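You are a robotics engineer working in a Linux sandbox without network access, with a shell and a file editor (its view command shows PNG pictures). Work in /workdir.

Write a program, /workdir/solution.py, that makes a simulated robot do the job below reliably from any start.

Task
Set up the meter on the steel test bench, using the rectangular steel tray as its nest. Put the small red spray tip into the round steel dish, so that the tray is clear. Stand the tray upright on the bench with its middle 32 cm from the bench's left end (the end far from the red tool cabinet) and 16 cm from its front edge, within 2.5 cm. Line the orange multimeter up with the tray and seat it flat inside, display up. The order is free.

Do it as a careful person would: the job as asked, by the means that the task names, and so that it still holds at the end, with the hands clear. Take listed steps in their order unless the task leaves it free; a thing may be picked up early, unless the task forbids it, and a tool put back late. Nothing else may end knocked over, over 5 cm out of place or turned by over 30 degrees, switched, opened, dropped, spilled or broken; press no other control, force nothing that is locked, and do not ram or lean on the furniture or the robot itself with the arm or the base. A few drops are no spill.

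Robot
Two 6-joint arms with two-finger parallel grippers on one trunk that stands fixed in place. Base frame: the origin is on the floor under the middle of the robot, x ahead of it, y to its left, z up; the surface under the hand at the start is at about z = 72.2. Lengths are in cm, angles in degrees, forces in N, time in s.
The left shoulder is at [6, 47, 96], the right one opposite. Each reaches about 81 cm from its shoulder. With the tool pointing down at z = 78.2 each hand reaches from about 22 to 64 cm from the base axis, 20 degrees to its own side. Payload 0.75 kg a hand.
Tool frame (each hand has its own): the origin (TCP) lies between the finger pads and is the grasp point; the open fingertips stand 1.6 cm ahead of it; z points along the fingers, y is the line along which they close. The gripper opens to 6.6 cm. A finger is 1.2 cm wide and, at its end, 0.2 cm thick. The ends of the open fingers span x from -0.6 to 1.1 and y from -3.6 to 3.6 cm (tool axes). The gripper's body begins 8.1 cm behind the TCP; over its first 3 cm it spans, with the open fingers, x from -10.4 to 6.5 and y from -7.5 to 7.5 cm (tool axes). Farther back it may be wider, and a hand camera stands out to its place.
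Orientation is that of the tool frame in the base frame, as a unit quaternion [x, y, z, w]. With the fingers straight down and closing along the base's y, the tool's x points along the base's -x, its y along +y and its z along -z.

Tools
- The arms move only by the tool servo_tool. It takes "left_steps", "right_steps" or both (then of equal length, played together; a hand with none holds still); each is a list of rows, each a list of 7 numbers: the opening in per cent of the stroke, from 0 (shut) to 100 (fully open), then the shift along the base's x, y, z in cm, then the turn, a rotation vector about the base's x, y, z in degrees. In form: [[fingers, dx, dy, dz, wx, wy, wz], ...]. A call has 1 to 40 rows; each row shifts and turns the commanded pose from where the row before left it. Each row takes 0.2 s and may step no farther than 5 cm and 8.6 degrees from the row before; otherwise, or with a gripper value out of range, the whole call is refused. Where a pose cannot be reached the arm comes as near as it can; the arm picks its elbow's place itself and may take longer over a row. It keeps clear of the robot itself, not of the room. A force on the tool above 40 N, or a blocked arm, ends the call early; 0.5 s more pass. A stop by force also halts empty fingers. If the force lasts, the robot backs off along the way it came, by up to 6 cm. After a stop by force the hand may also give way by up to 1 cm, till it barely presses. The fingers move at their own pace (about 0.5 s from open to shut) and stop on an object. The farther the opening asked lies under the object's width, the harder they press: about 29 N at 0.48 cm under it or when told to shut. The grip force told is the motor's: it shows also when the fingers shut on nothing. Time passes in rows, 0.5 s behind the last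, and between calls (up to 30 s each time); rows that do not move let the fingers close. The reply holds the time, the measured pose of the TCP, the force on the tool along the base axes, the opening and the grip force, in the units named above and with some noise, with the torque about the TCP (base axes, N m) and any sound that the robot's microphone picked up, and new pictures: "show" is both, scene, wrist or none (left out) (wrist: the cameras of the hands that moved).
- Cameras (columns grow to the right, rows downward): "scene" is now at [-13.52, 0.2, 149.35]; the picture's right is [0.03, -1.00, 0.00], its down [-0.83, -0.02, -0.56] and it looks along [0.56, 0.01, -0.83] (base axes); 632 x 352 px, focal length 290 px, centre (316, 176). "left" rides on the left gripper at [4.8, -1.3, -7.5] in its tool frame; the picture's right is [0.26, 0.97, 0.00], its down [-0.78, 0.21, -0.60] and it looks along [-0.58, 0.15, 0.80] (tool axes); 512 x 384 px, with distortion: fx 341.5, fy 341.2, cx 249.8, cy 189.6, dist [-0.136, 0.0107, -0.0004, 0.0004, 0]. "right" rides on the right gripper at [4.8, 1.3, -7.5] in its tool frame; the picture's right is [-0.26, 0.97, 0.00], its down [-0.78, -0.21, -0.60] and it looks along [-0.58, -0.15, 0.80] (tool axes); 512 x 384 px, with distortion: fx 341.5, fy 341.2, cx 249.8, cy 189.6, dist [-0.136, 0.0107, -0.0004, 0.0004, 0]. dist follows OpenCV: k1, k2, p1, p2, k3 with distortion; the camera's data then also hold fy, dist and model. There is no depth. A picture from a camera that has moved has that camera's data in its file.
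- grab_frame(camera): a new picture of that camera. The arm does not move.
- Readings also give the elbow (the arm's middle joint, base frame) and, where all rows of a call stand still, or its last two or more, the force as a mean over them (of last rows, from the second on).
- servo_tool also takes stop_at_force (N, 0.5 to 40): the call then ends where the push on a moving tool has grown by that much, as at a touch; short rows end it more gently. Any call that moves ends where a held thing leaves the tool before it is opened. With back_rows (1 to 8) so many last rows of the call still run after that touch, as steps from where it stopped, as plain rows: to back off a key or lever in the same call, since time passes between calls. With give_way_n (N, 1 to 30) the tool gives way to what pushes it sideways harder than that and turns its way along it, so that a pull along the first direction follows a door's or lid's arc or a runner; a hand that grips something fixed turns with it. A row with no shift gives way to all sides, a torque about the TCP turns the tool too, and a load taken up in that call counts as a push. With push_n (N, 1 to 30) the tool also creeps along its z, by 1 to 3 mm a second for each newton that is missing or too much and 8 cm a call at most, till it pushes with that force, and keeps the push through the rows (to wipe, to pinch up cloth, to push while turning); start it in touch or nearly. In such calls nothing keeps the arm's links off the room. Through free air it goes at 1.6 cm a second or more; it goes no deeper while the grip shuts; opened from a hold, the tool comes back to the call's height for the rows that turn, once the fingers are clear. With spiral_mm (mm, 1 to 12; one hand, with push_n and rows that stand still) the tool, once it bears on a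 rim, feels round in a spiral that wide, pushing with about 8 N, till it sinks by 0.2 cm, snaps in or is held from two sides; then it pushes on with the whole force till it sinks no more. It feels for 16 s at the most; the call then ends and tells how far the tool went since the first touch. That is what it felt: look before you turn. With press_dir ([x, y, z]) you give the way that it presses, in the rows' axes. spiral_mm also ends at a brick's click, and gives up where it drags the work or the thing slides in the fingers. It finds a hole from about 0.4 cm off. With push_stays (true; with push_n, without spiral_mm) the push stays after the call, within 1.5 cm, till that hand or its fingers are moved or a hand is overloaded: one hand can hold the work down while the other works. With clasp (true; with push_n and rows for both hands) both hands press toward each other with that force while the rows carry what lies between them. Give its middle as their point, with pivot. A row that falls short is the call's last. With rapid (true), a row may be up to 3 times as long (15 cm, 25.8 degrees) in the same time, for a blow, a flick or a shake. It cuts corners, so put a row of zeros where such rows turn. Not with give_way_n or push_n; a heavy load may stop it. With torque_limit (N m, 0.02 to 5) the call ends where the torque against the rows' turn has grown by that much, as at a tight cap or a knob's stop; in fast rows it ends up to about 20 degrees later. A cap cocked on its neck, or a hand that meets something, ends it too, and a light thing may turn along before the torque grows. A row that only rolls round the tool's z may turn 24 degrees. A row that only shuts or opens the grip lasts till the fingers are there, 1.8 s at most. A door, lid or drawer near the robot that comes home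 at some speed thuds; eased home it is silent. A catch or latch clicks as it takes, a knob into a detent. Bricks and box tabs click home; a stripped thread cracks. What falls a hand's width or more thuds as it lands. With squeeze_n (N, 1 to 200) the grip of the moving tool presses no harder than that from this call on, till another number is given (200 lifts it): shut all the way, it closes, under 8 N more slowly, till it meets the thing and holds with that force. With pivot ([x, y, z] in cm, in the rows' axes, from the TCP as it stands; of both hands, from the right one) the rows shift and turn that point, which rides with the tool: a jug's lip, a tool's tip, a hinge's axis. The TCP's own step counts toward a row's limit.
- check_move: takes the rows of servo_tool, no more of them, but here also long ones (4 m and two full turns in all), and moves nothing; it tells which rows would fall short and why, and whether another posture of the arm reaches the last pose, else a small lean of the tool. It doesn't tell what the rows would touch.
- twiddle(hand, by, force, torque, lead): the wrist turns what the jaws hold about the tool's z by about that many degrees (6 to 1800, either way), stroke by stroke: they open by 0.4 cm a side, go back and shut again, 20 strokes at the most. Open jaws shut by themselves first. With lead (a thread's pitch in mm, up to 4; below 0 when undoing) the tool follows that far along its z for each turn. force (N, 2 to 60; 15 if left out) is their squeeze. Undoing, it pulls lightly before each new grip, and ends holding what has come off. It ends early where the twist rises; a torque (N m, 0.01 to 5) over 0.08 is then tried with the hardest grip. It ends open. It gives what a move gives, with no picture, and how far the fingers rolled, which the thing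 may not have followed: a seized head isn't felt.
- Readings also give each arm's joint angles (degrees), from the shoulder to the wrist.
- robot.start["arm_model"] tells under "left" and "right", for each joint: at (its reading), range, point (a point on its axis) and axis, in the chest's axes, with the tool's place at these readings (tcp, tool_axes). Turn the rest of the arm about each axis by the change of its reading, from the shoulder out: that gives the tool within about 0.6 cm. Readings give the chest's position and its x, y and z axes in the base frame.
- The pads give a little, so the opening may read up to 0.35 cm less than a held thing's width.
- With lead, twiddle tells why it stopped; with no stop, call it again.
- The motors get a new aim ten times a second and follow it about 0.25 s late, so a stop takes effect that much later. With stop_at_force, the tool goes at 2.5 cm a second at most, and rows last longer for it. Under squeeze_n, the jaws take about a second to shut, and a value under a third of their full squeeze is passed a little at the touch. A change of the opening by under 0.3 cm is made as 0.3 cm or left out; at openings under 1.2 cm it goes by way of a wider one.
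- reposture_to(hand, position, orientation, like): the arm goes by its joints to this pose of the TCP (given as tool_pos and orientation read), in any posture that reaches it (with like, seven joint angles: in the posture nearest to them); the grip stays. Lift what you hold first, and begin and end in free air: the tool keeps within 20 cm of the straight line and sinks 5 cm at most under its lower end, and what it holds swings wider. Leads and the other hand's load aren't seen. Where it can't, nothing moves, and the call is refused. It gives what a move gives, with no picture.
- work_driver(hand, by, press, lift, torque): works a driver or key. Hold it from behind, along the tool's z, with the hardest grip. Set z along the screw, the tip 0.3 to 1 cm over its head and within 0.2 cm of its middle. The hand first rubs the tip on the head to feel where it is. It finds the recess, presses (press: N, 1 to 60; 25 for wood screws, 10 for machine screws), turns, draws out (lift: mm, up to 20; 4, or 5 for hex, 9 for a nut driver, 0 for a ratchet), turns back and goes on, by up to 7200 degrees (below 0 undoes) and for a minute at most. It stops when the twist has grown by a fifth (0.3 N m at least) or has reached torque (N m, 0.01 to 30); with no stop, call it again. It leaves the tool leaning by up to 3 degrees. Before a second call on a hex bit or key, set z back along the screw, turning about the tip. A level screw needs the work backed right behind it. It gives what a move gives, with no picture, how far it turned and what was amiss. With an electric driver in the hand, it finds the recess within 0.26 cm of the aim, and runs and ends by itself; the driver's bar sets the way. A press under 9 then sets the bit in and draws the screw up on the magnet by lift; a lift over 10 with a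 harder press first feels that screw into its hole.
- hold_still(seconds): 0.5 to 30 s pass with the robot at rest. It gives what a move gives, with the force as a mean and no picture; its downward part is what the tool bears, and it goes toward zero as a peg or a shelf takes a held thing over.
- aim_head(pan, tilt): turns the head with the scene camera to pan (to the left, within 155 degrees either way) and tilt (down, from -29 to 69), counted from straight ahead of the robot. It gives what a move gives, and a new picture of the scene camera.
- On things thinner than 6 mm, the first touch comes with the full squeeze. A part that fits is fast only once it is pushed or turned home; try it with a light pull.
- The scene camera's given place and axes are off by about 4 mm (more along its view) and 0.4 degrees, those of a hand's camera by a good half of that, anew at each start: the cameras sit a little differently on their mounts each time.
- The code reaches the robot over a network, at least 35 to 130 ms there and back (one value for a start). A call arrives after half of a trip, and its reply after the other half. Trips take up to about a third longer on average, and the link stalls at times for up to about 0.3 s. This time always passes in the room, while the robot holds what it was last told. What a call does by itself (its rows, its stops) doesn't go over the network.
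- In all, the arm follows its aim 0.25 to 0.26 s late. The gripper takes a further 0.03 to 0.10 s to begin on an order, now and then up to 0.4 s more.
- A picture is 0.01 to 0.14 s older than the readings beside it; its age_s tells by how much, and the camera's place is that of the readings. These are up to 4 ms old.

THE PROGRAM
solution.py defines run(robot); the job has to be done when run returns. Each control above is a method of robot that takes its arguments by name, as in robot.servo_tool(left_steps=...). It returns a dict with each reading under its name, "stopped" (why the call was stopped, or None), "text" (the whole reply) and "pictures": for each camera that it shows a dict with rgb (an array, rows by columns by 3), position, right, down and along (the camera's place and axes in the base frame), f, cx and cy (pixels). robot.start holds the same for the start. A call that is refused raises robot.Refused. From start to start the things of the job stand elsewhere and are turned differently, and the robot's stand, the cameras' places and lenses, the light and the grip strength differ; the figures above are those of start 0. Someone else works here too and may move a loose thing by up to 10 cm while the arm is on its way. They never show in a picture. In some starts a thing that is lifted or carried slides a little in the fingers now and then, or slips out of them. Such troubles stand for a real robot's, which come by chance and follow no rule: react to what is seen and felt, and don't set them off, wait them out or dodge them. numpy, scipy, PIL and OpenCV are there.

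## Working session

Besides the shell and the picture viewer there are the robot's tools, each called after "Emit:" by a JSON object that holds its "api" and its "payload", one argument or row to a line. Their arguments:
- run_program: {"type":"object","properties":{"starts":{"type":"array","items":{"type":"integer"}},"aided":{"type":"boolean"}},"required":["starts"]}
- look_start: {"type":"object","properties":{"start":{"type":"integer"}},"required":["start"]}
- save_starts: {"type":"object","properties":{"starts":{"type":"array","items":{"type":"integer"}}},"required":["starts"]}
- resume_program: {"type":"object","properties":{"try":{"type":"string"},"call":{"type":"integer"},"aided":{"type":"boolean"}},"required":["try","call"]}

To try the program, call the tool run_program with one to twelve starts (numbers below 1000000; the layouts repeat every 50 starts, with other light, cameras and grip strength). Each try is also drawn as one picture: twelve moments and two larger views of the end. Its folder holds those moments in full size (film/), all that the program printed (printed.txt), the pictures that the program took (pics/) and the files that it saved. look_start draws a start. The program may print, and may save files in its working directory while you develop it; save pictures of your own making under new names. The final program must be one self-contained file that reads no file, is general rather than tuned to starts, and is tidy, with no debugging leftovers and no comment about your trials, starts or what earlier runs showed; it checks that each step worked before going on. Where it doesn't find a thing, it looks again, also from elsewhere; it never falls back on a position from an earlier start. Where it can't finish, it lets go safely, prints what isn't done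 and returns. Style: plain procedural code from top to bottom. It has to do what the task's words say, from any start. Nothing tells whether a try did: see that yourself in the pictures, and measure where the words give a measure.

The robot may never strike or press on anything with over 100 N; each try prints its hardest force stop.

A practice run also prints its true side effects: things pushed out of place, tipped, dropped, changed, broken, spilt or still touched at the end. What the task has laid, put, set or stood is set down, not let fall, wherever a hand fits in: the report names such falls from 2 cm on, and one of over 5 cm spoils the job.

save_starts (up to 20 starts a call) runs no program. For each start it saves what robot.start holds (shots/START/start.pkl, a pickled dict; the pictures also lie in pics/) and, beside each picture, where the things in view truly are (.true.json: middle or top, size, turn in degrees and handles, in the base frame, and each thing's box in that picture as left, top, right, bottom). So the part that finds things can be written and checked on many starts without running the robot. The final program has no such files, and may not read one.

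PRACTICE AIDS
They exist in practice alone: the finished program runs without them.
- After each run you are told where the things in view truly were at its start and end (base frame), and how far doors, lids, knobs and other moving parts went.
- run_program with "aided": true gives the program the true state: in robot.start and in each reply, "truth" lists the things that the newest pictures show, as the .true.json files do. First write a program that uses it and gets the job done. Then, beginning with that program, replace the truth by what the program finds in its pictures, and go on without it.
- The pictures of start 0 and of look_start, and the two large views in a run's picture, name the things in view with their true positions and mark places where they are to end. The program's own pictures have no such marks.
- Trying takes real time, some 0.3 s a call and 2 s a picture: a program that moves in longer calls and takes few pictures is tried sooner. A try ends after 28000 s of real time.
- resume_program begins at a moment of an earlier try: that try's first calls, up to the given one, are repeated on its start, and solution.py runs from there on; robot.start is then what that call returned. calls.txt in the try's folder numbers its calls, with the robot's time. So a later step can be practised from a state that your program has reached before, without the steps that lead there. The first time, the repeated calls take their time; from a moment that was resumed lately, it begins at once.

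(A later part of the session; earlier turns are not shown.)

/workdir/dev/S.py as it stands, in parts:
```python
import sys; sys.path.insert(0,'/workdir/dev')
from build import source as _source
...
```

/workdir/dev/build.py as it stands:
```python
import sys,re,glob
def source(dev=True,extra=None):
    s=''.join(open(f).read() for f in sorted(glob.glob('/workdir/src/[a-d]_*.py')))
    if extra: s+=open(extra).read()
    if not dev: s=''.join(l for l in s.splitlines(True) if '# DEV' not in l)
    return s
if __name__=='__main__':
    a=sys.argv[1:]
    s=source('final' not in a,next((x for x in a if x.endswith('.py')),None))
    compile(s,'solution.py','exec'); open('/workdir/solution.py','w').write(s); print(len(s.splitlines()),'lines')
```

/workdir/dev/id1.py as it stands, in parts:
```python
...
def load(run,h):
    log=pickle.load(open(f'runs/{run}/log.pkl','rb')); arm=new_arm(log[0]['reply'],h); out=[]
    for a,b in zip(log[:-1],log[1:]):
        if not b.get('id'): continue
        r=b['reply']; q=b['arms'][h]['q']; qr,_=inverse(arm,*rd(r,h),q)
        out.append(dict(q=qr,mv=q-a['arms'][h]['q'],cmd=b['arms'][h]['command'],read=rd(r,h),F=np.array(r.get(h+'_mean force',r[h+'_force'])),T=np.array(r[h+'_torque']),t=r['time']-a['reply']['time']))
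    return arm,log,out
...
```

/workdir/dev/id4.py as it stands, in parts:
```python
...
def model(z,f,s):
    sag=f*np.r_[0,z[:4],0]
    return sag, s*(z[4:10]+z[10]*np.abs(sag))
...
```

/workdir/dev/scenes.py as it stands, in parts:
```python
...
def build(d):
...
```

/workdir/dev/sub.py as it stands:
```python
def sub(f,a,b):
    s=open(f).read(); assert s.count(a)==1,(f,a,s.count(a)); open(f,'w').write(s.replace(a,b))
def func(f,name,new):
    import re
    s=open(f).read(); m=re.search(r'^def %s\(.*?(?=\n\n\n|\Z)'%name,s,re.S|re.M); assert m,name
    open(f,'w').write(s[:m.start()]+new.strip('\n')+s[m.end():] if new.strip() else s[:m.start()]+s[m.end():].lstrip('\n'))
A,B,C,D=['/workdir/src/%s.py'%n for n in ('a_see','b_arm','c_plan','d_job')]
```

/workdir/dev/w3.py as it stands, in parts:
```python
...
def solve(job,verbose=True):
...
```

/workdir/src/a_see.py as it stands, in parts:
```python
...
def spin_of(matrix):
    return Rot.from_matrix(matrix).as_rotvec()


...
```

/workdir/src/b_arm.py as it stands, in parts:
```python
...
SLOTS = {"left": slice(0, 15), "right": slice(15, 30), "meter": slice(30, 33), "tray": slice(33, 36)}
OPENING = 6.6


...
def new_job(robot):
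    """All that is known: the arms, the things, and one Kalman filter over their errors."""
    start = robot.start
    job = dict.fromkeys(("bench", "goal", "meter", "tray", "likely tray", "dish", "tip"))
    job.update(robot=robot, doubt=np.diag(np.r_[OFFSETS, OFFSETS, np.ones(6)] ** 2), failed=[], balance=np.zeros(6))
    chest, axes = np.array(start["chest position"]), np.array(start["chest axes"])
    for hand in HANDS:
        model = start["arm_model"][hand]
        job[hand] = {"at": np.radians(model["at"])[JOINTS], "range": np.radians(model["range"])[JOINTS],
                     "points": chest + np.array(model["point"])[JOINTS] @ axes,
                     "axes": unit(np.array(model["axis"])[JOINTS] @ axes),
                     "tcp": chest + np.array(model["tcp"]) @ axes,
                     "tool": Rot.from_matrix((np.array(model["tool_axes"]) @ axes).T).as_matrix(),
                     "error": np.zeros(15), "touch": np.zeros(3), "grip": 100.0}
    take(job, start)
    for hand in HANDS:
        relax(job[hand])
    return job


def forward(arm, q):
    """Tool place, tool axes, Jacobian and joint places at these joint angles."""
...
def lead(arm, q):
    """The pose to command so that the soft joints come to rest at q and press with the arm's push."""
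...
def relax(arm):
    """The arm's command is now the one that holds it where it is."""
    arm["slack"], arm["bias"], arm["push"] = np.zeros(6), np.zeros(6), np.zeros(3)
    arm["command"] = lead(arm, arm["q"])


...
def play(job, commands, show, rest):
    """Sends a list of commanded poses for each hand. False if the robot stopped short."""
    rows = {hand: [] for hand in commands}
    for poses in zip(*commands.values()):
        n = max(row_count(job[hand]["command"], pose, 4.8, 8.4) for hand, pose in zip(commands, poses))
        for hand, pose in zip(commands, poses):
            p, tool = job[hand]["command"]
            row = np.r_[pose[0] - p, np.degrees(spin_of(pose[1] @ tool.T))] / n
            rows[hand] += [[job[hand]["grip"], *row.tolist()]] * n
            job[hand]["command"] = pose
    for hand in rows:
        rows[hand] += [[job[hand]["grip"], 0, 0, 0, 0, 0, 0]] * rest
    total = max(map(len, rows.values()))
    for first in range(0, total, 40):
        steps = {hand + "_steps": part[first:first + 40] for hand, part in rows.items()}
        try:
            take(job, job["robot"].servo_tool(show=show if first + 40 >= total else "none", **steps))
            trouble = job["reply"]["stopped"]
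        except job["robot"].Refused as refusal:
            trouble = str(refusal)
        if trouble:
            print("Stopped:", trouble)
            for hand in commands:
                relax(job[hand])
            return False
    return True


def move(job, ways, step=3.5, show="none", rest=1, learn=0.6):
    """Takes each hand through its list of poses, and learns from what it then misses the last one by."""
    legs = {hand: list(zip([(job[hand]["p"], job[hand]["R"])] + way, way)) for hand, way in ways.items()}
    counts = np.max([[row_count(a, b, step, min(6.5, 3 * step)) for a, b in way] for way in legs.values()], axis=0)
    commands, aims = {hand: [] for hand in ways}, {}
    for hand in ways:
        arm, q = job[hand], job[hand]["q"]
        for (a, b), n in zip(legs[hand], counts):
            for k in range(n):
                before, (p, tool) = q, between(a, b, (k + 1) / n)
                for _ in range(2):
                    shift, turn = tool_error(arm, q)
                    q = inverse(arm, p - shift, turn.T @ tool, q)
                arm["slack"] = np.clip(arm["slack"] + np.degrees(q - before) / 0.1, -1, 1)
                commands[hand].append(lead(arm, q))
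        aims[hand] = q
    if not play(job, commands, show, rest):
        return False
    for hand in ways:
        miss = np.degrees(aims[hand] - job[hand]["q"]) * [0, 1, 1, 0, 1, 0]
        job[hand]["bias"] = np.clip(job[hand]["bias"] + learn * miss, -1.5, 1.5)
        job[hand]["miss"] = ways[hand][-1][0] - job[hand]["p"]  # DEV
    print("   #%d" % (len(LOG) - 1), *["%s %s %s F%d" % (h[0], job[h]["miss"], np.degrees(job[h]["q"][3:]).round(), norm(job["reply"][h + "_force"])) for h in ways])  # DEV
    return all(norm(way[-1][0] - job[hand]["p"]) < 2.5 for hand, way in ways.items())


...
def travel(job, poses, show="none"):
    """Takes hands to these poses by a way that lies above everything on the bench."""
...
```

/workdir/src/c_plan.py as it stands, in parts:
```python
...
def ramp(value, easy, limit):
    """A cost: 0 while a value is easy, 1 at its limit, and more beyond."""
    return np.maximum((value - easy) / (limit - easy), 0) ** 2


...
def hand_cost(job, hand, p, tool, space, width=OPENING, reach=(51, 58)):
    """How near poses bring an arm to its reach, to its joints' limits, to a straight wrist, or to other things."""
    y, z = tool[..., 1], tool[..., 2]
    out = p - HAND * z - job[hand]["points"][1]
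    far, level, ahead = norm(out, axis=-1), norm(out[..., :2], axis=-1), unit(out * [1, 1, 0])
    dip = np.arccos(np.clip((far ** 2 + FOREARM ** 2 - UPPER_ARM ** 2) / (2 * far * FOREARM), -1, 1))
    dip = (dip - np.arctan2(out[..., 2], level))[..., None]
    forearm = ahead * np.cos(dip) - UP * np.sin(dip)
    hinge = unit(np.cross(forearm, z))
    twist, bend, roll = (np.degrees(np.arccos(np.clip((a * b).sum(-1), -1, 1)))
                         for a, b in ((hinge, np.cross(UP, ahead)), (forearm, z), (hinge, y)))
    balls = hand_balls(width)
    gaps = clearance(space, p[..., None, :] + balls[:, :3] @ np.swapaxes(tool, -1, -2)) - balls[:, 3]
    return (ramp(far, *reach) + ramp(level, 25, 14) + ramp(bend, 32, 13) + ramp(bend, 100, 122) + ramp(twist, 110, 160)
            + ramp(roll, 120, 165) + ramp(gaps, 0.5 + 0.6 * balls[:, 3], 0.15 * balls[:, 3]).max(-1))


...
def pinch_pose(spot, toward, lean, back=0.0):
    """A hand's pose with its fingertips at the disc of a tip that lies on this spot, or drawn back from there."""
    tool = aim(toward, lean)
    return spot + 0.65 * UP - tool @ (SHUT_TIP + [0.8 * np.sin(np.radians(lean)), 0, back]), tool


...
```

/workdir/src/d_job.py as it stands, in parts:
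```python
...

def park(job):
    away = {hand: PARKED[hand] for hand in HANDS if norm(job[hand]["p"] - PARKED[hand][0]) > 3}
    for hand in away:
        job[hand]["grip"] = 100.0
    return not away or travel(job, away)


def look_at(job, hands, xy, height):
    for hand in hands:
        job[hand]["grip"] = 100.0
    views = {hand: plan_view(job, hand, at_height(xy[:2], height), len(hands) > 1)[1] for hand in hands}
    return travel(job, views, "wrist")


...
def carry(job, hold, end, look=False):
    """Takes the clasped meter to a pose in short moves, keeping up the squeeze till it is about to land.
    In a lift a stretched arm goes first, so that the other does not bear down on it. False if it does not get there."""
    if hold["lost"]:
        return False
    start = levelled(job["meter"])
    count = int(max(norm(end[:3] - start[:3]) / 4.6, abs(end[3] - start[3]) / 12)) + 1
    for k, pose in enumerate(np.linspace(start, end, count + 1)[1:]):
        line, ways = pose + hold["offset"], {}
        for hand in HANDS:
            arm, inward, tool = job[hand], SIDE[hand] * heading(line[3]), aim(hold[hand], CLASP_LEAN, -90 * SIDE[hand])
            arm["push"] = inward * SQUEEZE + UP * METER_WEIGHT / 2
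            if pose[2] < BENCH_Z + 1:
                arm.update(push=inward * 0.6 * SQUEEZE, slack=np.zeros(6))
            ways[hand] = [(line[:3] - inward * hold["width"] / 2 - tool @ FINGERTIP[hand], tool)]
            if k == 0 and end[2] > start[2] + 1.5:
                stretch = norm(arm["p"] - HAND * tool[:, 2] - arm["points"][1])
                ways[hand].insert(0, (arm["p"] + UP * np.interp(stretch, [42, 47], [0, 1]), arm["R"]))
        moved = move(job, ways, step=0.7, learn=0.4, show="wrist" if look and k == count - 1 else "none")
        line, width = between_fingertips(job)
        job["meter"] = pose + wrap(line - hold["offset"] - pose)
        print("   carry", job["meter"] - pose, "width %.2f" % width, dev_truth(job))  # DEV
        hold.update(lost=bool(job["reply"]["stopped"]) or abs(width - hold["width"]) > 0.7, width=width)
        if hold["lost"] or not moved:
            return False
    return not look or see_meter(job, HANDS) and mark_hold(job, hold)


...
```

Emit:
{"api": "resume_program", "payload": {
  "try": "042_start32",
  "call": 42
}}

```text
start 32: the program ran to its end; ended at 124 s after 0 calls; force stops 0; side effects: nozzle red is still touched; picture: runs/044_start32/film.png
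truly, at the start (base frame, cm): red spray tip middle [44.2, 22.0, 74.0], turned -90.0 degrees; parts dish top [62.3, 4.4, 73.6], turned -64.0 degrees; steel drip tray middle [44.2, 22.0, 73.9], turned -90.0 degrees; the steel test bench top [47.0, 15.0, 72.2], turned -90.0 degrees; orange multimeter middle [31.7, -12.3, 75.0], turned 91.0 degrees; drip tray top [44.2, 22.0, 72.6], turned -90.0 degrees; steel parts dish middle [62.3, 4.4, 74.3], turned -64.0 degrees
truly, at the end (base frame, cm): red spray tip middle [61.0, 3.9, 80.9], turned -74.0 degrees; parts dish top [62.3, 4.4, 73.6], turned -64.0 degrees; steel drip tray middle [42.2, 10.1, 73.9], turned -91.0 degrees; the steel test bench top [47.0, 15.0, 72.2], turned -90.0 degrees; orange multimeter middle [32.4, -7.9, 75.0], turned 93.0 degrees; drip tray top [42.2, 10.1, 72.6], turned -91.0 degrees; steel parts dish middle [62.3, 4.4, 74.3], turned -64.0 degrees; black filter housing middle [74.2, -18.3, 76.6], turned -90.0 degrees; motor shaft middle [37.8, -59.4, 83.5], turned to 0.0 degrees (shut 0.0, open 360.0); black spray gun middle [57.5, -23.7, 73.8], turned -80.0 degrees; brass hose nipple middle [32.0, -36.2, 73.9], turned -50.0 degrees; brass hose union middle [48.2, -39.4, 73.7], turned -110.0 degrees
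truly, parts that move: motor shaft turns from 0 (shut) to 360 (open) degrees: 0 at the start, 0 to 0 on the way, 0 at the end
stopped: None
time: 123.7
left_tool_pos: [61.37, 3.98, 81.72]
left_orientation: [0.524, 0.753, -0.274, 0.287]
left_force: [-31.2, 15.2, 4.9]
left_torque: [0.03, -0.28, 0.18]
left_gripper_width: 2.65
left_grasp_force: 23.1
left_joint angles: [28.8, 70.4, 0.0, 29.3, 43.0, 54.6, -58.5]
left_elbow: [32.49, 32.4, 100.5]
left hand out of reach, approached as far as the arm can: row 1 (row 1: joint 2 at its end (1 is at the shoulder); short by 0.8 cm and 3.0 degrees)
left joints allow a turn about the tool's z of: [110.0, -230.0]
```

Emit:
{"api": "resume_program", "payload": {
  "try": "042_start32",
  "call": 45
}}

```text
start 32: the program ran to its end; ended at 127 s after 0 calls; force stops 0; side effects: none; picture: runs/045_start32/film.png
truly, at the start (base frame, cm): red spray tip middle [44.2, 22.0, 74.0], turned -90.0 degrees; parts dish top [62.3, 4.4, 73.6], turned -64.0 degrees; steel drip tray middle [44.2, 22.0, 73.9], turned -90.0 degrees; the steel test bench top [47.0, 15.0, 72.2], turned -90.0 degrees; orange multimeter middle [31.7, -12.3, 75.0], turned 91.0 degrees; drip tray top [44.2, 22.0, 72.6], turned -90.0 degrees; steel parts dish middle [62.3, 4.4, 74.3], turned -64.0 degrees
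truly, at the end (base frame, cm): red spray tip middle [60.9, 4.5, 74.7], turned 67.0 degrees; parts dish top [62.3, 4.4, 73.6], turned -64.0 degrees; steel drip tray middle [42.2, 10.1, 73.9], turned -91.0 degrees; the steel test bench top [47.0, 15.0, 72.2], turned -90.0 degrees; orange multimeter middle [32.4, -7.9, 75.0], turned 93.0 degrees; drip tray top [42.2, 10.1, 72.6], turned -91.0 degrees; steel parts dish middle [62.3, 4.4, 74.3], turned -64.0 degrees; black filter housing middle [74.2, -18.3, 76.6], turned -90.0 degrees; motor shaft middle [37.8, -59.4, 83.5], turned to 0.0 degrees (shut 0.0, open 360.0); black spray gun middle [57.5, -23.7, 73.8], turned -80.0 degrees; brass hose nipple middle [32.0, -36.2, 73.9], turned -50.0 degrees; brass hose union middle [48.2, -39.4, 73.7], turned -110.0 degrees
truly, parts that move: motor shaft turns from 0 (shut) to 360 (open) degrees: 0 at the start, 0 to 0 on the way, 0 at the end
stopped: None
time: 126.9
left_tool_pos: [60.82, 4.37, 82.85]
left_orientation: [0.551, 0.732, -0.292, 0.275]
left_force: [-11.9, 5.4, -0.9]
left_torque: [0.04, -0.2, 0.09]
left_gripper_width: 6.6
left_grasp_force: 0.0
left_joint angles: [27.8, 71.4, 0.0, 25.4, 44.1, 60.7, -60.8]
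left_elbow: [32.79, 32.8, 99.9]
left hand out of reach, approached as far as the arm can: row 1 (row 1: joint 2 at its end (1 is at the shoulder); short by 4.1 cm and 5.0 degrees)
left joints allow a turn about the tool's z of: [110.0, -230.0]
```

```bash
cd /workdir; cat > solution.py <<'EOF'
def show(r):
    print(r.get("stopped"), r.get("left_tool_pos"), r.get("left_joint angles"), [l for l in r["text"].splitlines() if "reach" in l or "short" in l])
def run(robot):
    r = robot.start
    print([k for k in r if not k.startswith("right")])
    show(r)
    show(robot.servo_tool(left_steps=[[100,0,0,0,0,0,0]]*3))
    show(robot.servo_tool(left_steps=[[100,-0.8,0.6,0,0,0,0]]*3))
    show(robot.servo_tool(left_steps=[[100,0,0,2,0,0,0]]*2))
    show(robot.servo_tool(left_steps=[[100,0.2,-0.15,0,0,0,0]]*30))
    show(robot.servo_tool(left_steps=[[100,0,0,0,0,0,0]]*3))
    show(robot.servo_tool(left_steps=[[100,4,-3,0,0,0,0]]*3))
    show(robot.servo_tool(left_steps=[[100,-4,3,0,0,0,0]]*1))
EOF
```

```text
(no output)
```

Emit:
{"api": "resume_program", "payload": {
  "try": "042_start32",
  "call": 45
}}

```text
start 32: the program ran to its end; ended at 137 s after 7 calls; force stops 0; side effects: none; picture: runs/046_start32/film.png
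truly, at the start (base frame, cm): red spray tip middle [44.2, 22.0, 74.0], turned -90.0 degrees; parts dish top [62.3, 4.4, 73.6], turned -64.0 degrees; steel drip tray middle [44.2, 22.0, 73.9], turned -90.0 degrees; the steel test bench top [47.0, 15.0, 72.2], turned -90.0 degrees; orange multimeter middle [31.7, -12.3, 75.0], turned 91.0 degrees; drip tray top [44.2, 22.0, 72.6], turned -90.0 degrees; steel parts dish middle [62.3, 4.4, 74.3], turned -64.0 degrees
truly, at the end (base frame, cm): red spray tip middle [60.9, 4.5, 74.7], turned 67.0 degrees; parts dish top [62.3, 4.4, 73.6], turned -64.0 degrees; steel drip tray middle [42.2, 10.1, 73.9], turned -91.0 degrees; the steel test bench top [47.0, 15.0, 72.2], turned -90.0 degrees; orange multimeter middle [32.4, -7.9, 75.0], turned 93.0 degrees; drip tray top [42.2, 10.1, 72.6], turned -91.0 degrees; steel parts dish middle [62.3, 4.4, 74.3], turned -64.0 degrees; motor shaft middle [37.8, -59.4, 83.5], turned to 0.0 degrees (shut 0.0, open 360.0); black filter housing middle [74.2, -18.3, 76.6], turned -90.0 degrees; brass hose nipple middle [32.0, -36.2, 73.9], turned -50.0 degrees; black spray gun middle [57.5, -23.7, 73.8], turned -80.0 degrees; brass hose union middle [48.2, -39.4, 73.7], turned -110.0 degrees
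truly, parts that move: motor shaft turns from 0 (shut) to 360 (open) degrees: 0 at the start, 0 to 0 on the way, 0 at the end
['stopped', 'text', 'time', 'left_tool_pos', 'left_orientation', 'left_force', 'left_torque', 'left_gripper_width', 'left_grasp_force', 'left_joint angles', 'left_elbow', 'left hand out of reach, approached as far as the arm can', "left joints allow a turn about the tool's z of", 'chest position', 'chest axes', 'head pan, tilt', 'pictures', 'arm_model']
None [60.82, 4.37, 82.85] [27.8, 71.4, 0.0, 25.4, 44.1, 60.7, -60.8] ['left hand out of reach, approached as far as the arm can: row 1 (row 1: joint 2 at its end (1 is at the shoulder); short by 4.1 cm and 5.0 degrees)']
None [60.83, 4.36, 82.89] [27.8, 71.3, 0.0, 25.4, 44.2, 60.7, -60.8] []
None [57.9, 6.25, 81.42] [27.4, 60.3, 0.0, 50.3, 50.5, 52.8, -72.5] []
None [58.11, 6.13, 85.3] [27.4, 57.2, 0.0, 48.8, 48.2, 55.7, -68.1] []
None [61.36, 4.13, 88.2] [27.7, 71.4, 0.0, 15.6, 41.6, 66.5, -54.8] ['left hand out of reach, approached as far as the arm can: row 15 (row 15: joint 2 at its end (1 is at the shoulder); short by 0.5 cm and 0.0 degrees)']
None [61.29, 4.18, 87.87] [27.7, 71.4, 0.0, 16.1, 41.6, 66.5, -54.8] []
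None [61.28, 4.18, 87.84] [27.7, 71.4, 0.0, 16.2, 41.6, 66.5, -54.8] ['left hand out of reach, approached as far as the arm can: row 1 (row 1: joint 2 at its end (1 is at the shoulder); short by 5.0 cm and 0.0 degrees)']
None [56.95, 6.86, 86.42] [27.5, 51.4, 0.0, 58.2, 50.6, 51.8, -72.8] []
```

```bash
cd /workdir; cat > /tmp/e7.py <<'EOF'
import sys; sys.path.insert(0,'/workdir/dev')
from sub import *
func(B,'inverse','''
def inverse(arm, p, tool, q, low=-np.inf, high=np.inf):
    """Joint angles near q, and within limits, that come as near to a pose as they can."""
    scale = np.r_[1, 1, 1, 20, 20, 20]
    for _ in range(40):
        at, axes, jac, _ = forward(arm, q)
        miss, jac = np.r_[p - at, spin_of(tool @ axes.T)] * scale, jac * scale[:, None]
        if norm(miss) < 0.005:
            break
        for _ in range(3):
            step = np.linalg.solve(jac.T @ jac + 0.5 * np.eye(6), jac.T @ miss)
            jac = jac * np.where(step > 0, q < high, q > low)
        q = np.clip(q + step * 0.3 / max(np.abs(step).max(), 0.3), low, high)
    return q
''')
sub(B,'''OPENING = 6.6
''','''MARGINS = np.array([[1, 1, 24, 1, 1, 1], [-1] * 6])             # kept from the joints' ends; the elbow stays bent
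OPENING = 6.6
''')
sub(B,'''"range": np.radians(model["range"])[JOINTS],''','''
                     "limits": np.radians(np.array(model["range"])[JOINTS].T + MARGINS),''')
sub(B,'''[JOINTS], 
''','''[JOINTS],
''')
sub(B,'''"grip": 100.0}''','''"grip": 100.0, "stopped": False}''')
sub(B,'''q = inverse(arm, p - shift, turn.T @ tool, q)''','''q = inverse(arm, p - shift, turn.T @ tool, q, *arm["limits"])''')
sub(B,'''            trouble = job["reply"]["stopped"]
''','''            trouble = job["reply"]["stopped"] or "out of reach" in job["reply"]["text"] and "out of reach"
''')
sub(B,'''            for hand in commands:
                relax(job[hand])
''','''            for hand in commands:
                relax(job[hand])
                job[hand]["stopped"] = True
''')
func(D,'park','''
def park(job):
    """Takes the hands out of the head camera's way. There an arm that was stopped shows what its command now is."""
    for _ in range(3):
        away = {hand: PARKED[hand] for hand in HANDS if norm(job[hand]["p"] - PARKED[hand][0]) > 3}
        for hand in away:
            job[hand]["grip"] = 100.0
        if not away or travel(job, away):
            break
    for arm in (job[hand] for hand in HANDS if job[hand]["stopped"]):
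        arm.update(stopped=False, bias=np.zeros(6))
        arm["command"] = lead(arm, arm["q"])
''')
sub(D,'''lost=bool(job["reply"]["stopped"]) or''','''lost=job["left"]["stopped"] or''')
sub(C,'''    out = p - HAND * z - job[hand]["points"][1]
''','''    out = p - HAND * z - job[hand]["points"][1] - job[hand]["error"][12:]
''')
sub(C,'''    dip = np.arccos(np.clip((far ** 2 + FOREARM ** 2 - UPPER_ARM ** 2) / (2 * far * FOREARM), -1, 1))
    dip = (dip - np.arctan2(out[..., 2], level))[..., None]
    forearm = ahead * np.cos(dip) - UP * np.sin(dip)
''','''    dip = np.arccos(np.clip((far ** 2 + FOREARM ** 2 - UPPER_ARM ** 2) / (2 * far * FOREARM), -1, 1))
    dip = (dip - np.arctan2(out[..., 2], level))[..., None]
    forearm = ahead * np.cos(dip) - UP * np.sin(dip)
    elbow_height = (out - FOREARM * forearm)[..., 2]
''')
sub(C,'''    return (ramp(far, *reach) + ramp(level, 25, 14) + ramp(bend, 32, 13) + ramp(bend, 100, 122) + ramp(twist, 110, 160)
            + ramp(roll, 120, 165) + ramp(gaps, 0.5 + 0.6 * balls[:, 3], 0.15 * balls[:, 3]).max(-1))''',
'''    return (ramp(far, *reach) + ramp(level, 25, 14) + ramp(elbow_height, 9.5, 7) + ramp(bend, 32, 13)
            + ramp(bend, 100, 122) + ramp(twist, 110, 160) + ramp(roll, 120, 165)
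            + ramp(gaps, 0.5 + 0.6 * balls[:, 3], 0.15 * balls[:, 3]).max(-1))''')
EOF
python3 /tmp/e7.py; python3 dev/build.py; sed -n '/^def new_job/,/^def forward/p' solution.py
cat > /tmp/l3.py <<'EOF'
import pickle, numpy as np, sys, glob, re
sys.path.insert(0,'/workdir/dev')
import build
exec(build.source())
L=pickle.load(open('/workdir/runs/043_start32/log.pkl','rb'))
job=L[41]['job']
for h in HANDS: job[h]['limits']=job[h]['range'].T+np.radians(MARGINS)
a=job['left']
for lean in (27,36):
    for spot in ([66,2,74],[64,4,74],[62.5,5,74],[61.1,6.4,74]):
        p,tool=pinch_pose(np.array(spot,float),-36,lean)
        q=inverse(a,p,tool,a['q'],*a['limits']); at,ax,_,pts=forward(a,q)
        print(lean,spot,'far %.1f'%norm(p-HAND*tool[:,2]-a['points'][1]),np.degrees(q).round(),'miss',at-p,np.degrees(norm(spin_of(tool@ax.T))).round(1),'elbow z %.1f'%(pts[2][2]-96))
D={}
for f in glob.glob('/workdir/shots/*/pics/*scene.true.json')+glob.glob('/workdir/shots/*/*.true.json'):
    pass
EOF
python3 /tmp/l3.py; ls shots | head -80 | tr '\n' ' '; ls shots/0 shots/0/pics
```

```text
1480 lines
def new_job(robot):
    """All that is known: the arms, the things, and one Kalman filter over their errors."""
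    start = robot.start
    job = dict.fromkeys(("bench", "goal", "meter", "tray", "likely tray", "dish", "tip"))
    job.update(robot=robot, doubt=np.diag(np.r_[OFFSETS, OFFSETS, np.ones(6)] ** 2), failed=[], balance=np.zeros(6))
    chest, axes = np.array(start["chest position"]), np.array(start["chest axes"])
    for hand in HANDS:
        model = start["arm_model"][hand]
        job[hand] = {"at": np.radians(model["at"])[JOINTS],
                     "limits": np.radians(np.array(model["range"])[JOINTS].T + MARGINS),
                     "points": chest + np.array(model["point"])[JOINTS] @ axes,
                     "axes": unit(np.array(model["axis"])[JOINTS] @ axes),
                     "tcp": chest + np.array(model["tcp"]) @ axes,
                     "tool": Rot.from_matrix((np.array(model["tool_axes"]) @ axes).T).as_matrix(),
                     "error": np.zeros(15), "touch": np.zeros(3), "grip": 100.0, "stopped": False}
    take(job, start)
    for hand in HANDS:
        relax(job[hand])
    return job


def forward(arm, q):
27 [66, 2, 74] far 65.7 [37. 69. 26. -0. 54.  1.] miss [-3.63  2.73  5.08] 3.7 elbow z 5.2
27 [64, 4, 74] far 62.9 [37. 69. 26. -0. 57.  1.] miss [-2.14  1.59  4.56] 0.7 elbow z 5.2
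27 [62.5, 5, 74] far 61.1 [37. 69. 26. -0. 59.  1.] miss [-1.21  0.9   4.24] 1.4 elbow z 5.2
27 [61.1, 6.4, 74] far 59.2 [36. 68. 36. -0. 49.  1.] miss [-0.  0. -0.] 0.0 elbow z 5.6
36 [66, 2, 74] far 62.9 [37. 69. 26. -1. 51.  1.] miss [-2.62  1.97  5.76] 1.6 elbow z 5.2
36 [64, 4, 74] far 60.1 [37. 69. 38. -1. 36.  1.] miss [-0.66  0.49  0.25] 1.4 elbow z 5.2
36 [62.5, 5, 74] far 58.3 [37. 67. 42. -1. 35.  1.] miss [-0.  0.  0.] 0.0 elbow z 6.3
36 [61.1, 6.4, 74] far 56.4 [36. 61. 54. -1. 29.  1.] miss [-0.  0.  0.] 0.0 elbow z 9.3
0 1 10 100 101 102 103 104 105 106 107 108 109 11 110 111 112 113 114 115 116 117 118 119 12 120 121 122 123 124 125 126 127 128 129 13 14 15 16 17 170 171 172 173 174 175 176 177 178 179 18 19 2 20 21 22 23 24 25 26 27 28 29 3 4 5 6 7 8 9 shots/0:
pics
start.pkl

shots/0/pics:
000_left.json
000_left.png
000_left.true.json
000_right.json
000_right.png
000_right.true.json
000_scene.json
000_scene.png
000_scene.true.json
```

```bash
cd /workdir; ls; wc -l src/*.py; cat src/b_arm.py
```

```text
dev
pics
runs
shots
solution.py
src
src_v0
src_v1
src_v2
src_v3
src_v4
src_v5
src_v6
start0
viz
  428 src/a_see.py
  288 src/b_arm.py
  255 src/c_plan.py
  509 src/d_job.py
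 1480 total


# ---------------------------------------------------------------- the arms

HANDS = ("left", "right")
JOINTS = [0, 1, 3, 4, 5, 6]
SAG = np.array([0.0, 0.027, 0.009, 0.035, 0.023, 0.0])          # degrees for each cm of lever
FRICTION = np.array([0.14, 0.43, 0.26, 0.03, 0.15, 0.13])       # degrees, without load
STIFFNESS = np.array([230.0, 240.0, 510.0, 90.0, 200.0, 50.0])  # N cm for each degree
# What an arm's readings may be off by: its joints, its camera's place and axes, and a shift against the head camera.
OFFSETS = np.r_[1.0, 0.7, 0.7, 2.2, 2.2, 2.5, [0.2] * 3, [0.35] * 3, [0.7] * 3]
SLOTS = {"left": slice(0, 15), "right": slice(15, 30), "meter": slice(30, 33), "tray": slice(33, 36)}
MARGINS = np.array([[1, 1, 24, 1, 1, 1], [-1] * 6])             # kept from the joints' ends; the elbow stays bent
OPENING = 6.6


def aim(toward, lean, roll=0.0):
    """Tool axes with the fingers leaning from straight down toward a heading."""
    n, lean = heading(toward), np.radians(lean)
    z = n * np.sin(lean) - UP * np.cos(lean)
    x = -n * np.cos(lean) - UP * np.sin(lean)
    return np.c_[x, np.cross(z, x), z] @ spin(UP * np.radians(roll))


def new_job(robot):
    """All that is known: the arms, the things, and one Kalman filter over their errors."""
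    start = robot.start
    job = dict.fromkeys(("bench", "goal", "meter", "tray", "likely tray", "dish", "tip"))
    job.update(robot=robot, doubt=np.diag(np.r_[OFFSETS, OFFSETS, np.ones(6)] ** 2), failed=[], balance=np.zeros(6))
    chest, axes = np.array(start["chest position"]), np.array(start["chest axes"])
    for hand in HANDS:
        model = start["arm_model"][hand]
        job[hand] = {"at": np.radians(model["at"])[JOINTS],
                     "limits": np.radians(np.array(model["range"])[JOINTS].T + MARGINS),
                     "points": chest + np.array(model["point"])[JOINTS] @ axes,
                     "axes": unit(np.array(model["axis"])[JOINTS] @ axes),
                     "tcp": chest + np.array(model["tcp"]) @ axes,
                     "tool": Rot.from_matrix((np.array(model["tool_axes"]) @ axes).T).as_matrix(),
                     "error": np.zeros(15), "touch": np.zeros(3), "grip": 100.0, "stopped": False}
    take(job, start)
    for hand in HANDS:
        relax(job[hand])
    return job


def forward(arm, q):
    """Tool place, tool axes, Jacobian and joint places at these joint angles."""
    turn, shift, axes, points = np.eye(3), np.zeros(3), [], []
    for axis, point, angle in zip(arm["axes"], arm["points"], q - arm["at"]):
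        axes.append(turn @ axis)
        points.append(turn @ point + shift)
        step = spin(axes[-1] * angle)
        turn, shift = step @ turn, step @ (shift - points[-1]) + points[-1]
    p, axes, points = turn @ arm["tcp"] + shift, np.array(axes), np.array(points)
    return p, turn @ arm["tool"], np.vstack([np.cross(axes, p - points).T, axes.T]), points


def inverse(arm, p, tool, q, low=-np.inf, high=np.inf):
    """Joint angles near q, and within limits, that come as near to a pose as they can."""
    scale = np.r_[1, 1, 1, 20, 20, 20]
    for _ in range(40):
        at, axes, jac, _ = forward(arm, q)
        miss, jac = np.r_[p - at, spin_of(tool @ axes.T)] * scale, jac * scale[:, None]
        if norm(miss) < 0.005:
            break
        for _ in range(3):
            step = np.linalg.solve(jac.T @ jac + 0.5 * np.eye(6), jac.T @ miss)
            jac = jac * np.where(step > 0, q < high, q > low)
        q = np.clip(q + step * 0.3 / max(np.abs(step).max(), 0.3), low, high)
    return q


def error_map(arm, q):
    """How an arm's offsets shift and turn its camera about the tool point (cm, degrees)."""
    _, tool, jac, _ = forward(arm, q)
    m = np.zeros((6, 15))
    m[:, :6] = jac * np.r_[[np.pi / 180] * 3, 1, 1, 1][:, None]
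    m[:3, 6:9], m[3:, 9:12], m[:3, 12:] = tool, tool, np.eye(3)
    return m


def tool_error(arm, q):
    e = error_map(arm, q) @ (arm["error"] * np.r_[[1] * 6, [0] * 6, [1] * 3])
    return e[:3], spin(np.radians(e[3:]))


def lead(arm, q):
    """The pose to command so that the soft joints come to rest at q and press with the arm's push."""
    p, tool, jac, points = forward(arm, q)
    sag = SAG * jac[2]
    load = np.cross(jac[3:].T, p + tool @ arm["touch"] - points) @ arm["push"] / STIFFNESS
    friction = FRICTION + 0.45 * np.abs(sag + 0.5 * load)
    return forward(arm, q + np.radians(sag + load + arm["slack"] * friction + arm["bias"]))[:2]


def relax(arm):
    """The arm's command is now the one that holds it where it is."""
    arm["slack"], arm["bias"], arm["push"] = np.zeros(6), np.zeros(6), np.zeros(3)
    arm["command"] = lead(arm, arm["q"])


def take(job, reply):
    """Notes a reply's readings, corrected by what is known of each arm's offsets."""
    fresh = reply is not job.get("reply")  # DEV
    job["reply"] = reply
    for hand in HANDS:
        arm = job[hand]
        arm["read"] = np.array(reply[hand + "_tool_pos"]), Rot.from_quat(reply[hand + "_orientation"]).as_matrix()
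        arm["q"] = inverse(arm, *arm["read"], np.radians(reply[hand + "_joint angles"])[JOINTS])
        shift, turn = tool_error(arm, arm["q"])
        arm["p"], arm["R"] = arm["read"][0] + shift, turn @ arm["read"][1]
        arm["width"] = reply[hand + "_gripper_width"]
    if fresh: LOG.append(dict(reply=reply, job=copy.deepcopy({k: v for k, v in job.items() if k not in ("robot", "reply", "clutter")})))  # DEV


def between(a, b, t):
    return a[0] + t * (b[0] - a[0]), spin(t * spin_of(b[1] @ a[1].T)) @ a[1]


def row_count(a, b, step, turn):
    return int(max(1, np.ceil(norm(b[0] - a[0]) / step), np.ceil(np.degrees(norm(spin_of(b[1] @ a[1].T))) / turn)))


def play(job, commands, show, rest):
    """Sends a list of commanded poses for each hand. False if the robot stopped short."""
    rows = {hand: [] for hand in commands}
    for poses in zip(*commands.values()):
        n = max(row_count(job[hand]["command"], pose, 4.8, 8.4) for hand, pose in zip(commands, poses))
        for hand, pose in zip(commands, poses):
            p, tool = job[hand]["command"]
            row = np.r_[pose[0] - p, np.degrees(spin_of(pose[1] @ tool.T))] / n
            rows[hand] += [[job[hand]["grip"], *row.tolist()]] * n
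            job[hand]["command"] = pose
    for hand in rows:
        rows[hand] += [[job[hand]["grip"], 0, 0, 0, 0, 0, 0]] * rest
    total = max(map(len, rows.values()))
    for first in range(0, total, 40):
        steps = {hand + "_steps": part[first:first + 40] for hand, part in rows.items()}
        try:
            take(job, job["robot"].servo_tool(show=show if first + 40 >= total else "none", **steps))
            trouble = job["reply"]["stopped"] or "out of reach" in job["reply"]["text"] and "out of reach"
        except job["robot"].Refused as refusal:
            trouble = str(refusal)
        if trouble:
            print("Stopped:", trouble)
            for hand in commands:
                relax(job[hand])
                job[hand]["stopped"] = True
            return False
    return True


def move(job, ways, step=3.5, show="none", rest=1, learn=0.6):
    """Takes each hand through its list of poses, and learns from what it then misses the last one by."""
    legs = {hand: list(zip([(job[hand]["p"], job[hand]["R"])] + way, way)) for hand, way in ways.items()}
    counts = np.max([[row_count(a, b, step, min(6.5, 3 * step)) for a, b in way] for way in legs.values()], axis=0)
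    commands, aims = {hand: [] for hand in ways}, {}
    for hand in ways:
        arm, q = job[hand], job[hand]["q"]
        for (a, b), n in zip(legs[hand], counts):
            for k in range(n):
                before, (p, tool) = q, between(a, b, (k + 1) / n)
                for _ in range(2):
                    shift, turn = tool_error(arm, q)
                    q = inverse(arm, p - shift, turn.T @ tool, q, *arm["limits"])
                arm["slack"] = np.clip(arm["slack"] + np.degrees(q - before) / 0.1, -1, 1)
                commands[hand].append(lead(arm, q))
        aims[hand] = q
    if not play(job, commands, show, rest):
        return False
    for hand in ways:
        miss = np.degrees(aims[hand] - job[hand]["q"]) * [0, 1, 1, 0, 1, 0]
        job[hand]["bias"] = np.clip(job[hand]["bias"] + learn * miss, -1.5, 1.5)
        job[hand]["miss"] = ways[hand][-1][0] - job[hand]["p"]  # DEV
    print("   #%d" % (len(LOG) - 1), *["%s %s %s F%d" % (h[0], job[h]["miss"], np.degrees(job[h]["q"][3:]).round(), norm(job["reply"][h + "_force"])) for h in ways])  # DEV
    return all(norm(way[-1][0] - job[hand]["p"]) < 2.5 for hand, way in ways.items())


def set_grip(job, hand, width):
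    job[hand]["grip"] = 100 * width / OPENING
    return play(job, {hand: []}, "none", 4)


def travel(job, poses, show="none"):
    """Takes hands to these poses by a way that lies above everything on the bench."""
    def high(p, tool):
        return np.r_[p[:2], max(p[2], BENCH_Z + 18)], tool

    ways = {hand: [high(job[hand]["p"], job[hand]["R"]), high(*pose), pose] for hand, pose in poses.items()}
    return move(job, ways, step=4.2, show=show, rest=2, learn=0.3)


def hand_balls(width):
    """Balls [x, y, z, radius] in tool axes that cover a hand."""
    finger = [[0.2, 0.1, 1.2, 0.6], [0.3, 0.3, 0, 0.9], [0.5, 0.6, -1.7, 1.3], [0.7, 0.8, -3.8, 1.9],
              [0.5, 1.2, -6.5, 2.2]]
    body = [[0, y, -9.8, 2.4] for y in (-5.3, -2, 2, 5.3)]
    body += [[4.6, 0, -8.3, 1.9], [-4, 0, -13, 2.2], [-8, 0, -11.5, 3.0], [0, 0, -14, 3.5], [0, 0, -19, 3.5]]
    return np.array([[x, side * (width / 2 + y), z, r] for side in (-1, 1) for x, y, z, r in finger] + body)


def mask_balls(pic, points, radii):
    depth = (points - pic["position"]) @ pic["along"]
    for centre, radius, far in zip(np.round(project(pic, points)).astype(int), radii, depth):
        if far > 3:
            cv2.circle(pic["free"], centre.tolist(), int(radius * pic["f"] / far + 0.5), 0, -1)


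def picture(job, camera):
    """A camera's picture from the newest reply, or else a fresh one."""
    pictures = job["reply"]["pictures"]
    if camera not in pictures:
        pictures.update(job["robot"].grab_frame(camera=camera)["pictures"])
    return pictures[camera]


def scene_picture(job):
    """The newest scene picture, with 1 in "free" where the robot does not hide the bench."""
    pic = picture(job, "scene")
    pic = dict(pic, free=np.ones(pic["rgb"].shape[:2], np.float32))
    for arm in (job[hand] for hand in HANDS):
        balls, joints = hand_balls(arm["width"]), forward(arm, arm["q"])[3]
        mask_balls(pic, arm["p"] + balls[:, :3] @ arm["R"].T, balls[:, 3] + 0.4)
        mask_balls(pic, np.linspace(joints[[1, 2]], joints[[2, 4]], 10).reshape(-1, 3), [4.5] * 20)
    platform = np.array([[x, y, PLATFORM[2]] for x in (PLATFORM[0] + 0.8, -15) for y in (-60, 60)])
    cv2.fillConvexPoly(pic["free"], cv2.convexHull(project(pic, platform).astype(np.int32)), 0)
    return pic


def hand_picture(job, hand):
    """A hand's newest picture, its place corrected by the arm's offsets, with 0 in "free" where hands are."""
    arm, other, pic = job[hand], job[HANDS[hand == "left"]], picture(job, hand)
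    tcp, tool = arm["read"]
    free = np.ones(pic["rgb"].shape[:2], np.float32)
    finger = np.linspace([[-0.55, 0, 2.0], [1.0, 0, 1.9], [1.0, 0.4, 1.9], [-0.55, 0.4, 2.0]],
                         [[-2.3, 0, -5.5], [4.0, 0, -5.5], [4.0, 3.3, -5.5], [-2.3, 3.3, -5.5]], 9).reshape(-1, 3)
    for side in (-1, 1):
        points = tcp + (finger + [0, arm["width"] / 2 - 0.12, 0]) * [1, side, 1] @ tool.T
        cv2.fillConvexPoly(free, cv2.convexHull(project(pic, points).astype(np.int32)), 0)
    e = error_map(arm, arm["q"]) @ arm["error"]
    turn = spin(np.radians(e[3:]))
    pic = dict(pic, free=free, position=tcp + e[:3] + turn @ (pic["position"] - tcp), pivot=tcp + e[:3],
               **{name: turn @ pic[name] for name in ("right", "down", "along")})
    balls = hand_balls(other["width"])
    mask_balls(pic, other["p"] + balls[:, :3] @ other["R"].T, balls[:, 3] + 0.3)
    return pic


def note(job, name, pose):
    """Takes a thing's pose from the head camera, unless that only confirms what is known more exactly."""
    known, slot = job[name], SLOTS[name]
    same = known is not None and norm(pose[:2] - known[:2]) < 0.6 and abs(wrap(pose[3] - known[3], 180)) < 4
    if name == "tray" and same:
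        job["doubt"][slot, slot] += np.diag([0.02, 0.02, 0.3])
        return
    job[name] = pose
    job["doubt"][slot], job["doubt"][:, slot] = 0, 0
    job["doubt"][slot, slot] = np.diag([0.1, 0.1, 0.6] if name == "meter" else [0.25, 0.15, 2.5])


def observe(job, hand, name, least_view=0.2):
    """Refines a thing's pose and an arm's offsets by that hand's picture. False if it does not show it there."""
    arm, known, pic = job[hand], job[name].copy(), hand_picture(job, hand)
    known[:3] = pic["pivot"] + (known[:3] - pic["pivot"]) @ spin(np.radians([*known[4:], 0]))
    if name == "tray":
        pic = without(pic, job["meter"], METER)
    effect = np.zeros((6, 6))
    effect[:3, :3], effect[:3, 5] = np.eye(3), np.radians(np.cross(UP, known[:3] - pic["pivot"]))
    effect[[3, 4, 5], [5, 3, 4]] = 1
    m = np.zeros((6, 36))
    m[:, SLOTS[hand]], m[[0, 1, 3], SLOTS[name]] = -effect @ error_map(arm, arm["q"]), np.eye(3)
    job["doubt"][SLOTS[hand], SLOTS[hand]] += np.diag((0.08 * OFFSETS) ** 2)
    expected = m @ job["doubt"] @ m.T + np.diag(np.square([0.08, 0.08, 0.08, 0.3, 0.25, 0.25]))
    spread = 1.2 * np.sqrt(np.diag(expected)) + [0.3, 0.3, 0.2, 1, 0.7, 0.7]
    fit = (fit_meter if name == "meter" else fit_tray)(pic, known, spread, pic["pivot"])
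    miss, weight = fit["pose"] - known, np.linalg.inv(expected + fit["doubt"])
    print("   observe", hand, name, miss, "view %.2f found %.2f chi %.1f" % (fit["view"], fit["found"], miss @ weight @ miss), np.sqrt(np.diag(fit["doubt"])))  # DEV
    if fit["view"] < least_view or fit["found"] < 0.7 or miss @ weight @ miss > 45:
        return False
    gain = job["doubt"] @ m.T @ weight
    job["doubt"] = job["doubt"] - gain @ m @ job["doubt"]
    for key, slot in SLOTS.items():
        if key in HANDS:
            job[key]["error"] += (gain @ miss)[slot]
        elif job[key] is not None:
            job[key][[0, 1, 3]] += (gain @ miss)[slot]
    take(job, job["reply"])
    return True
```

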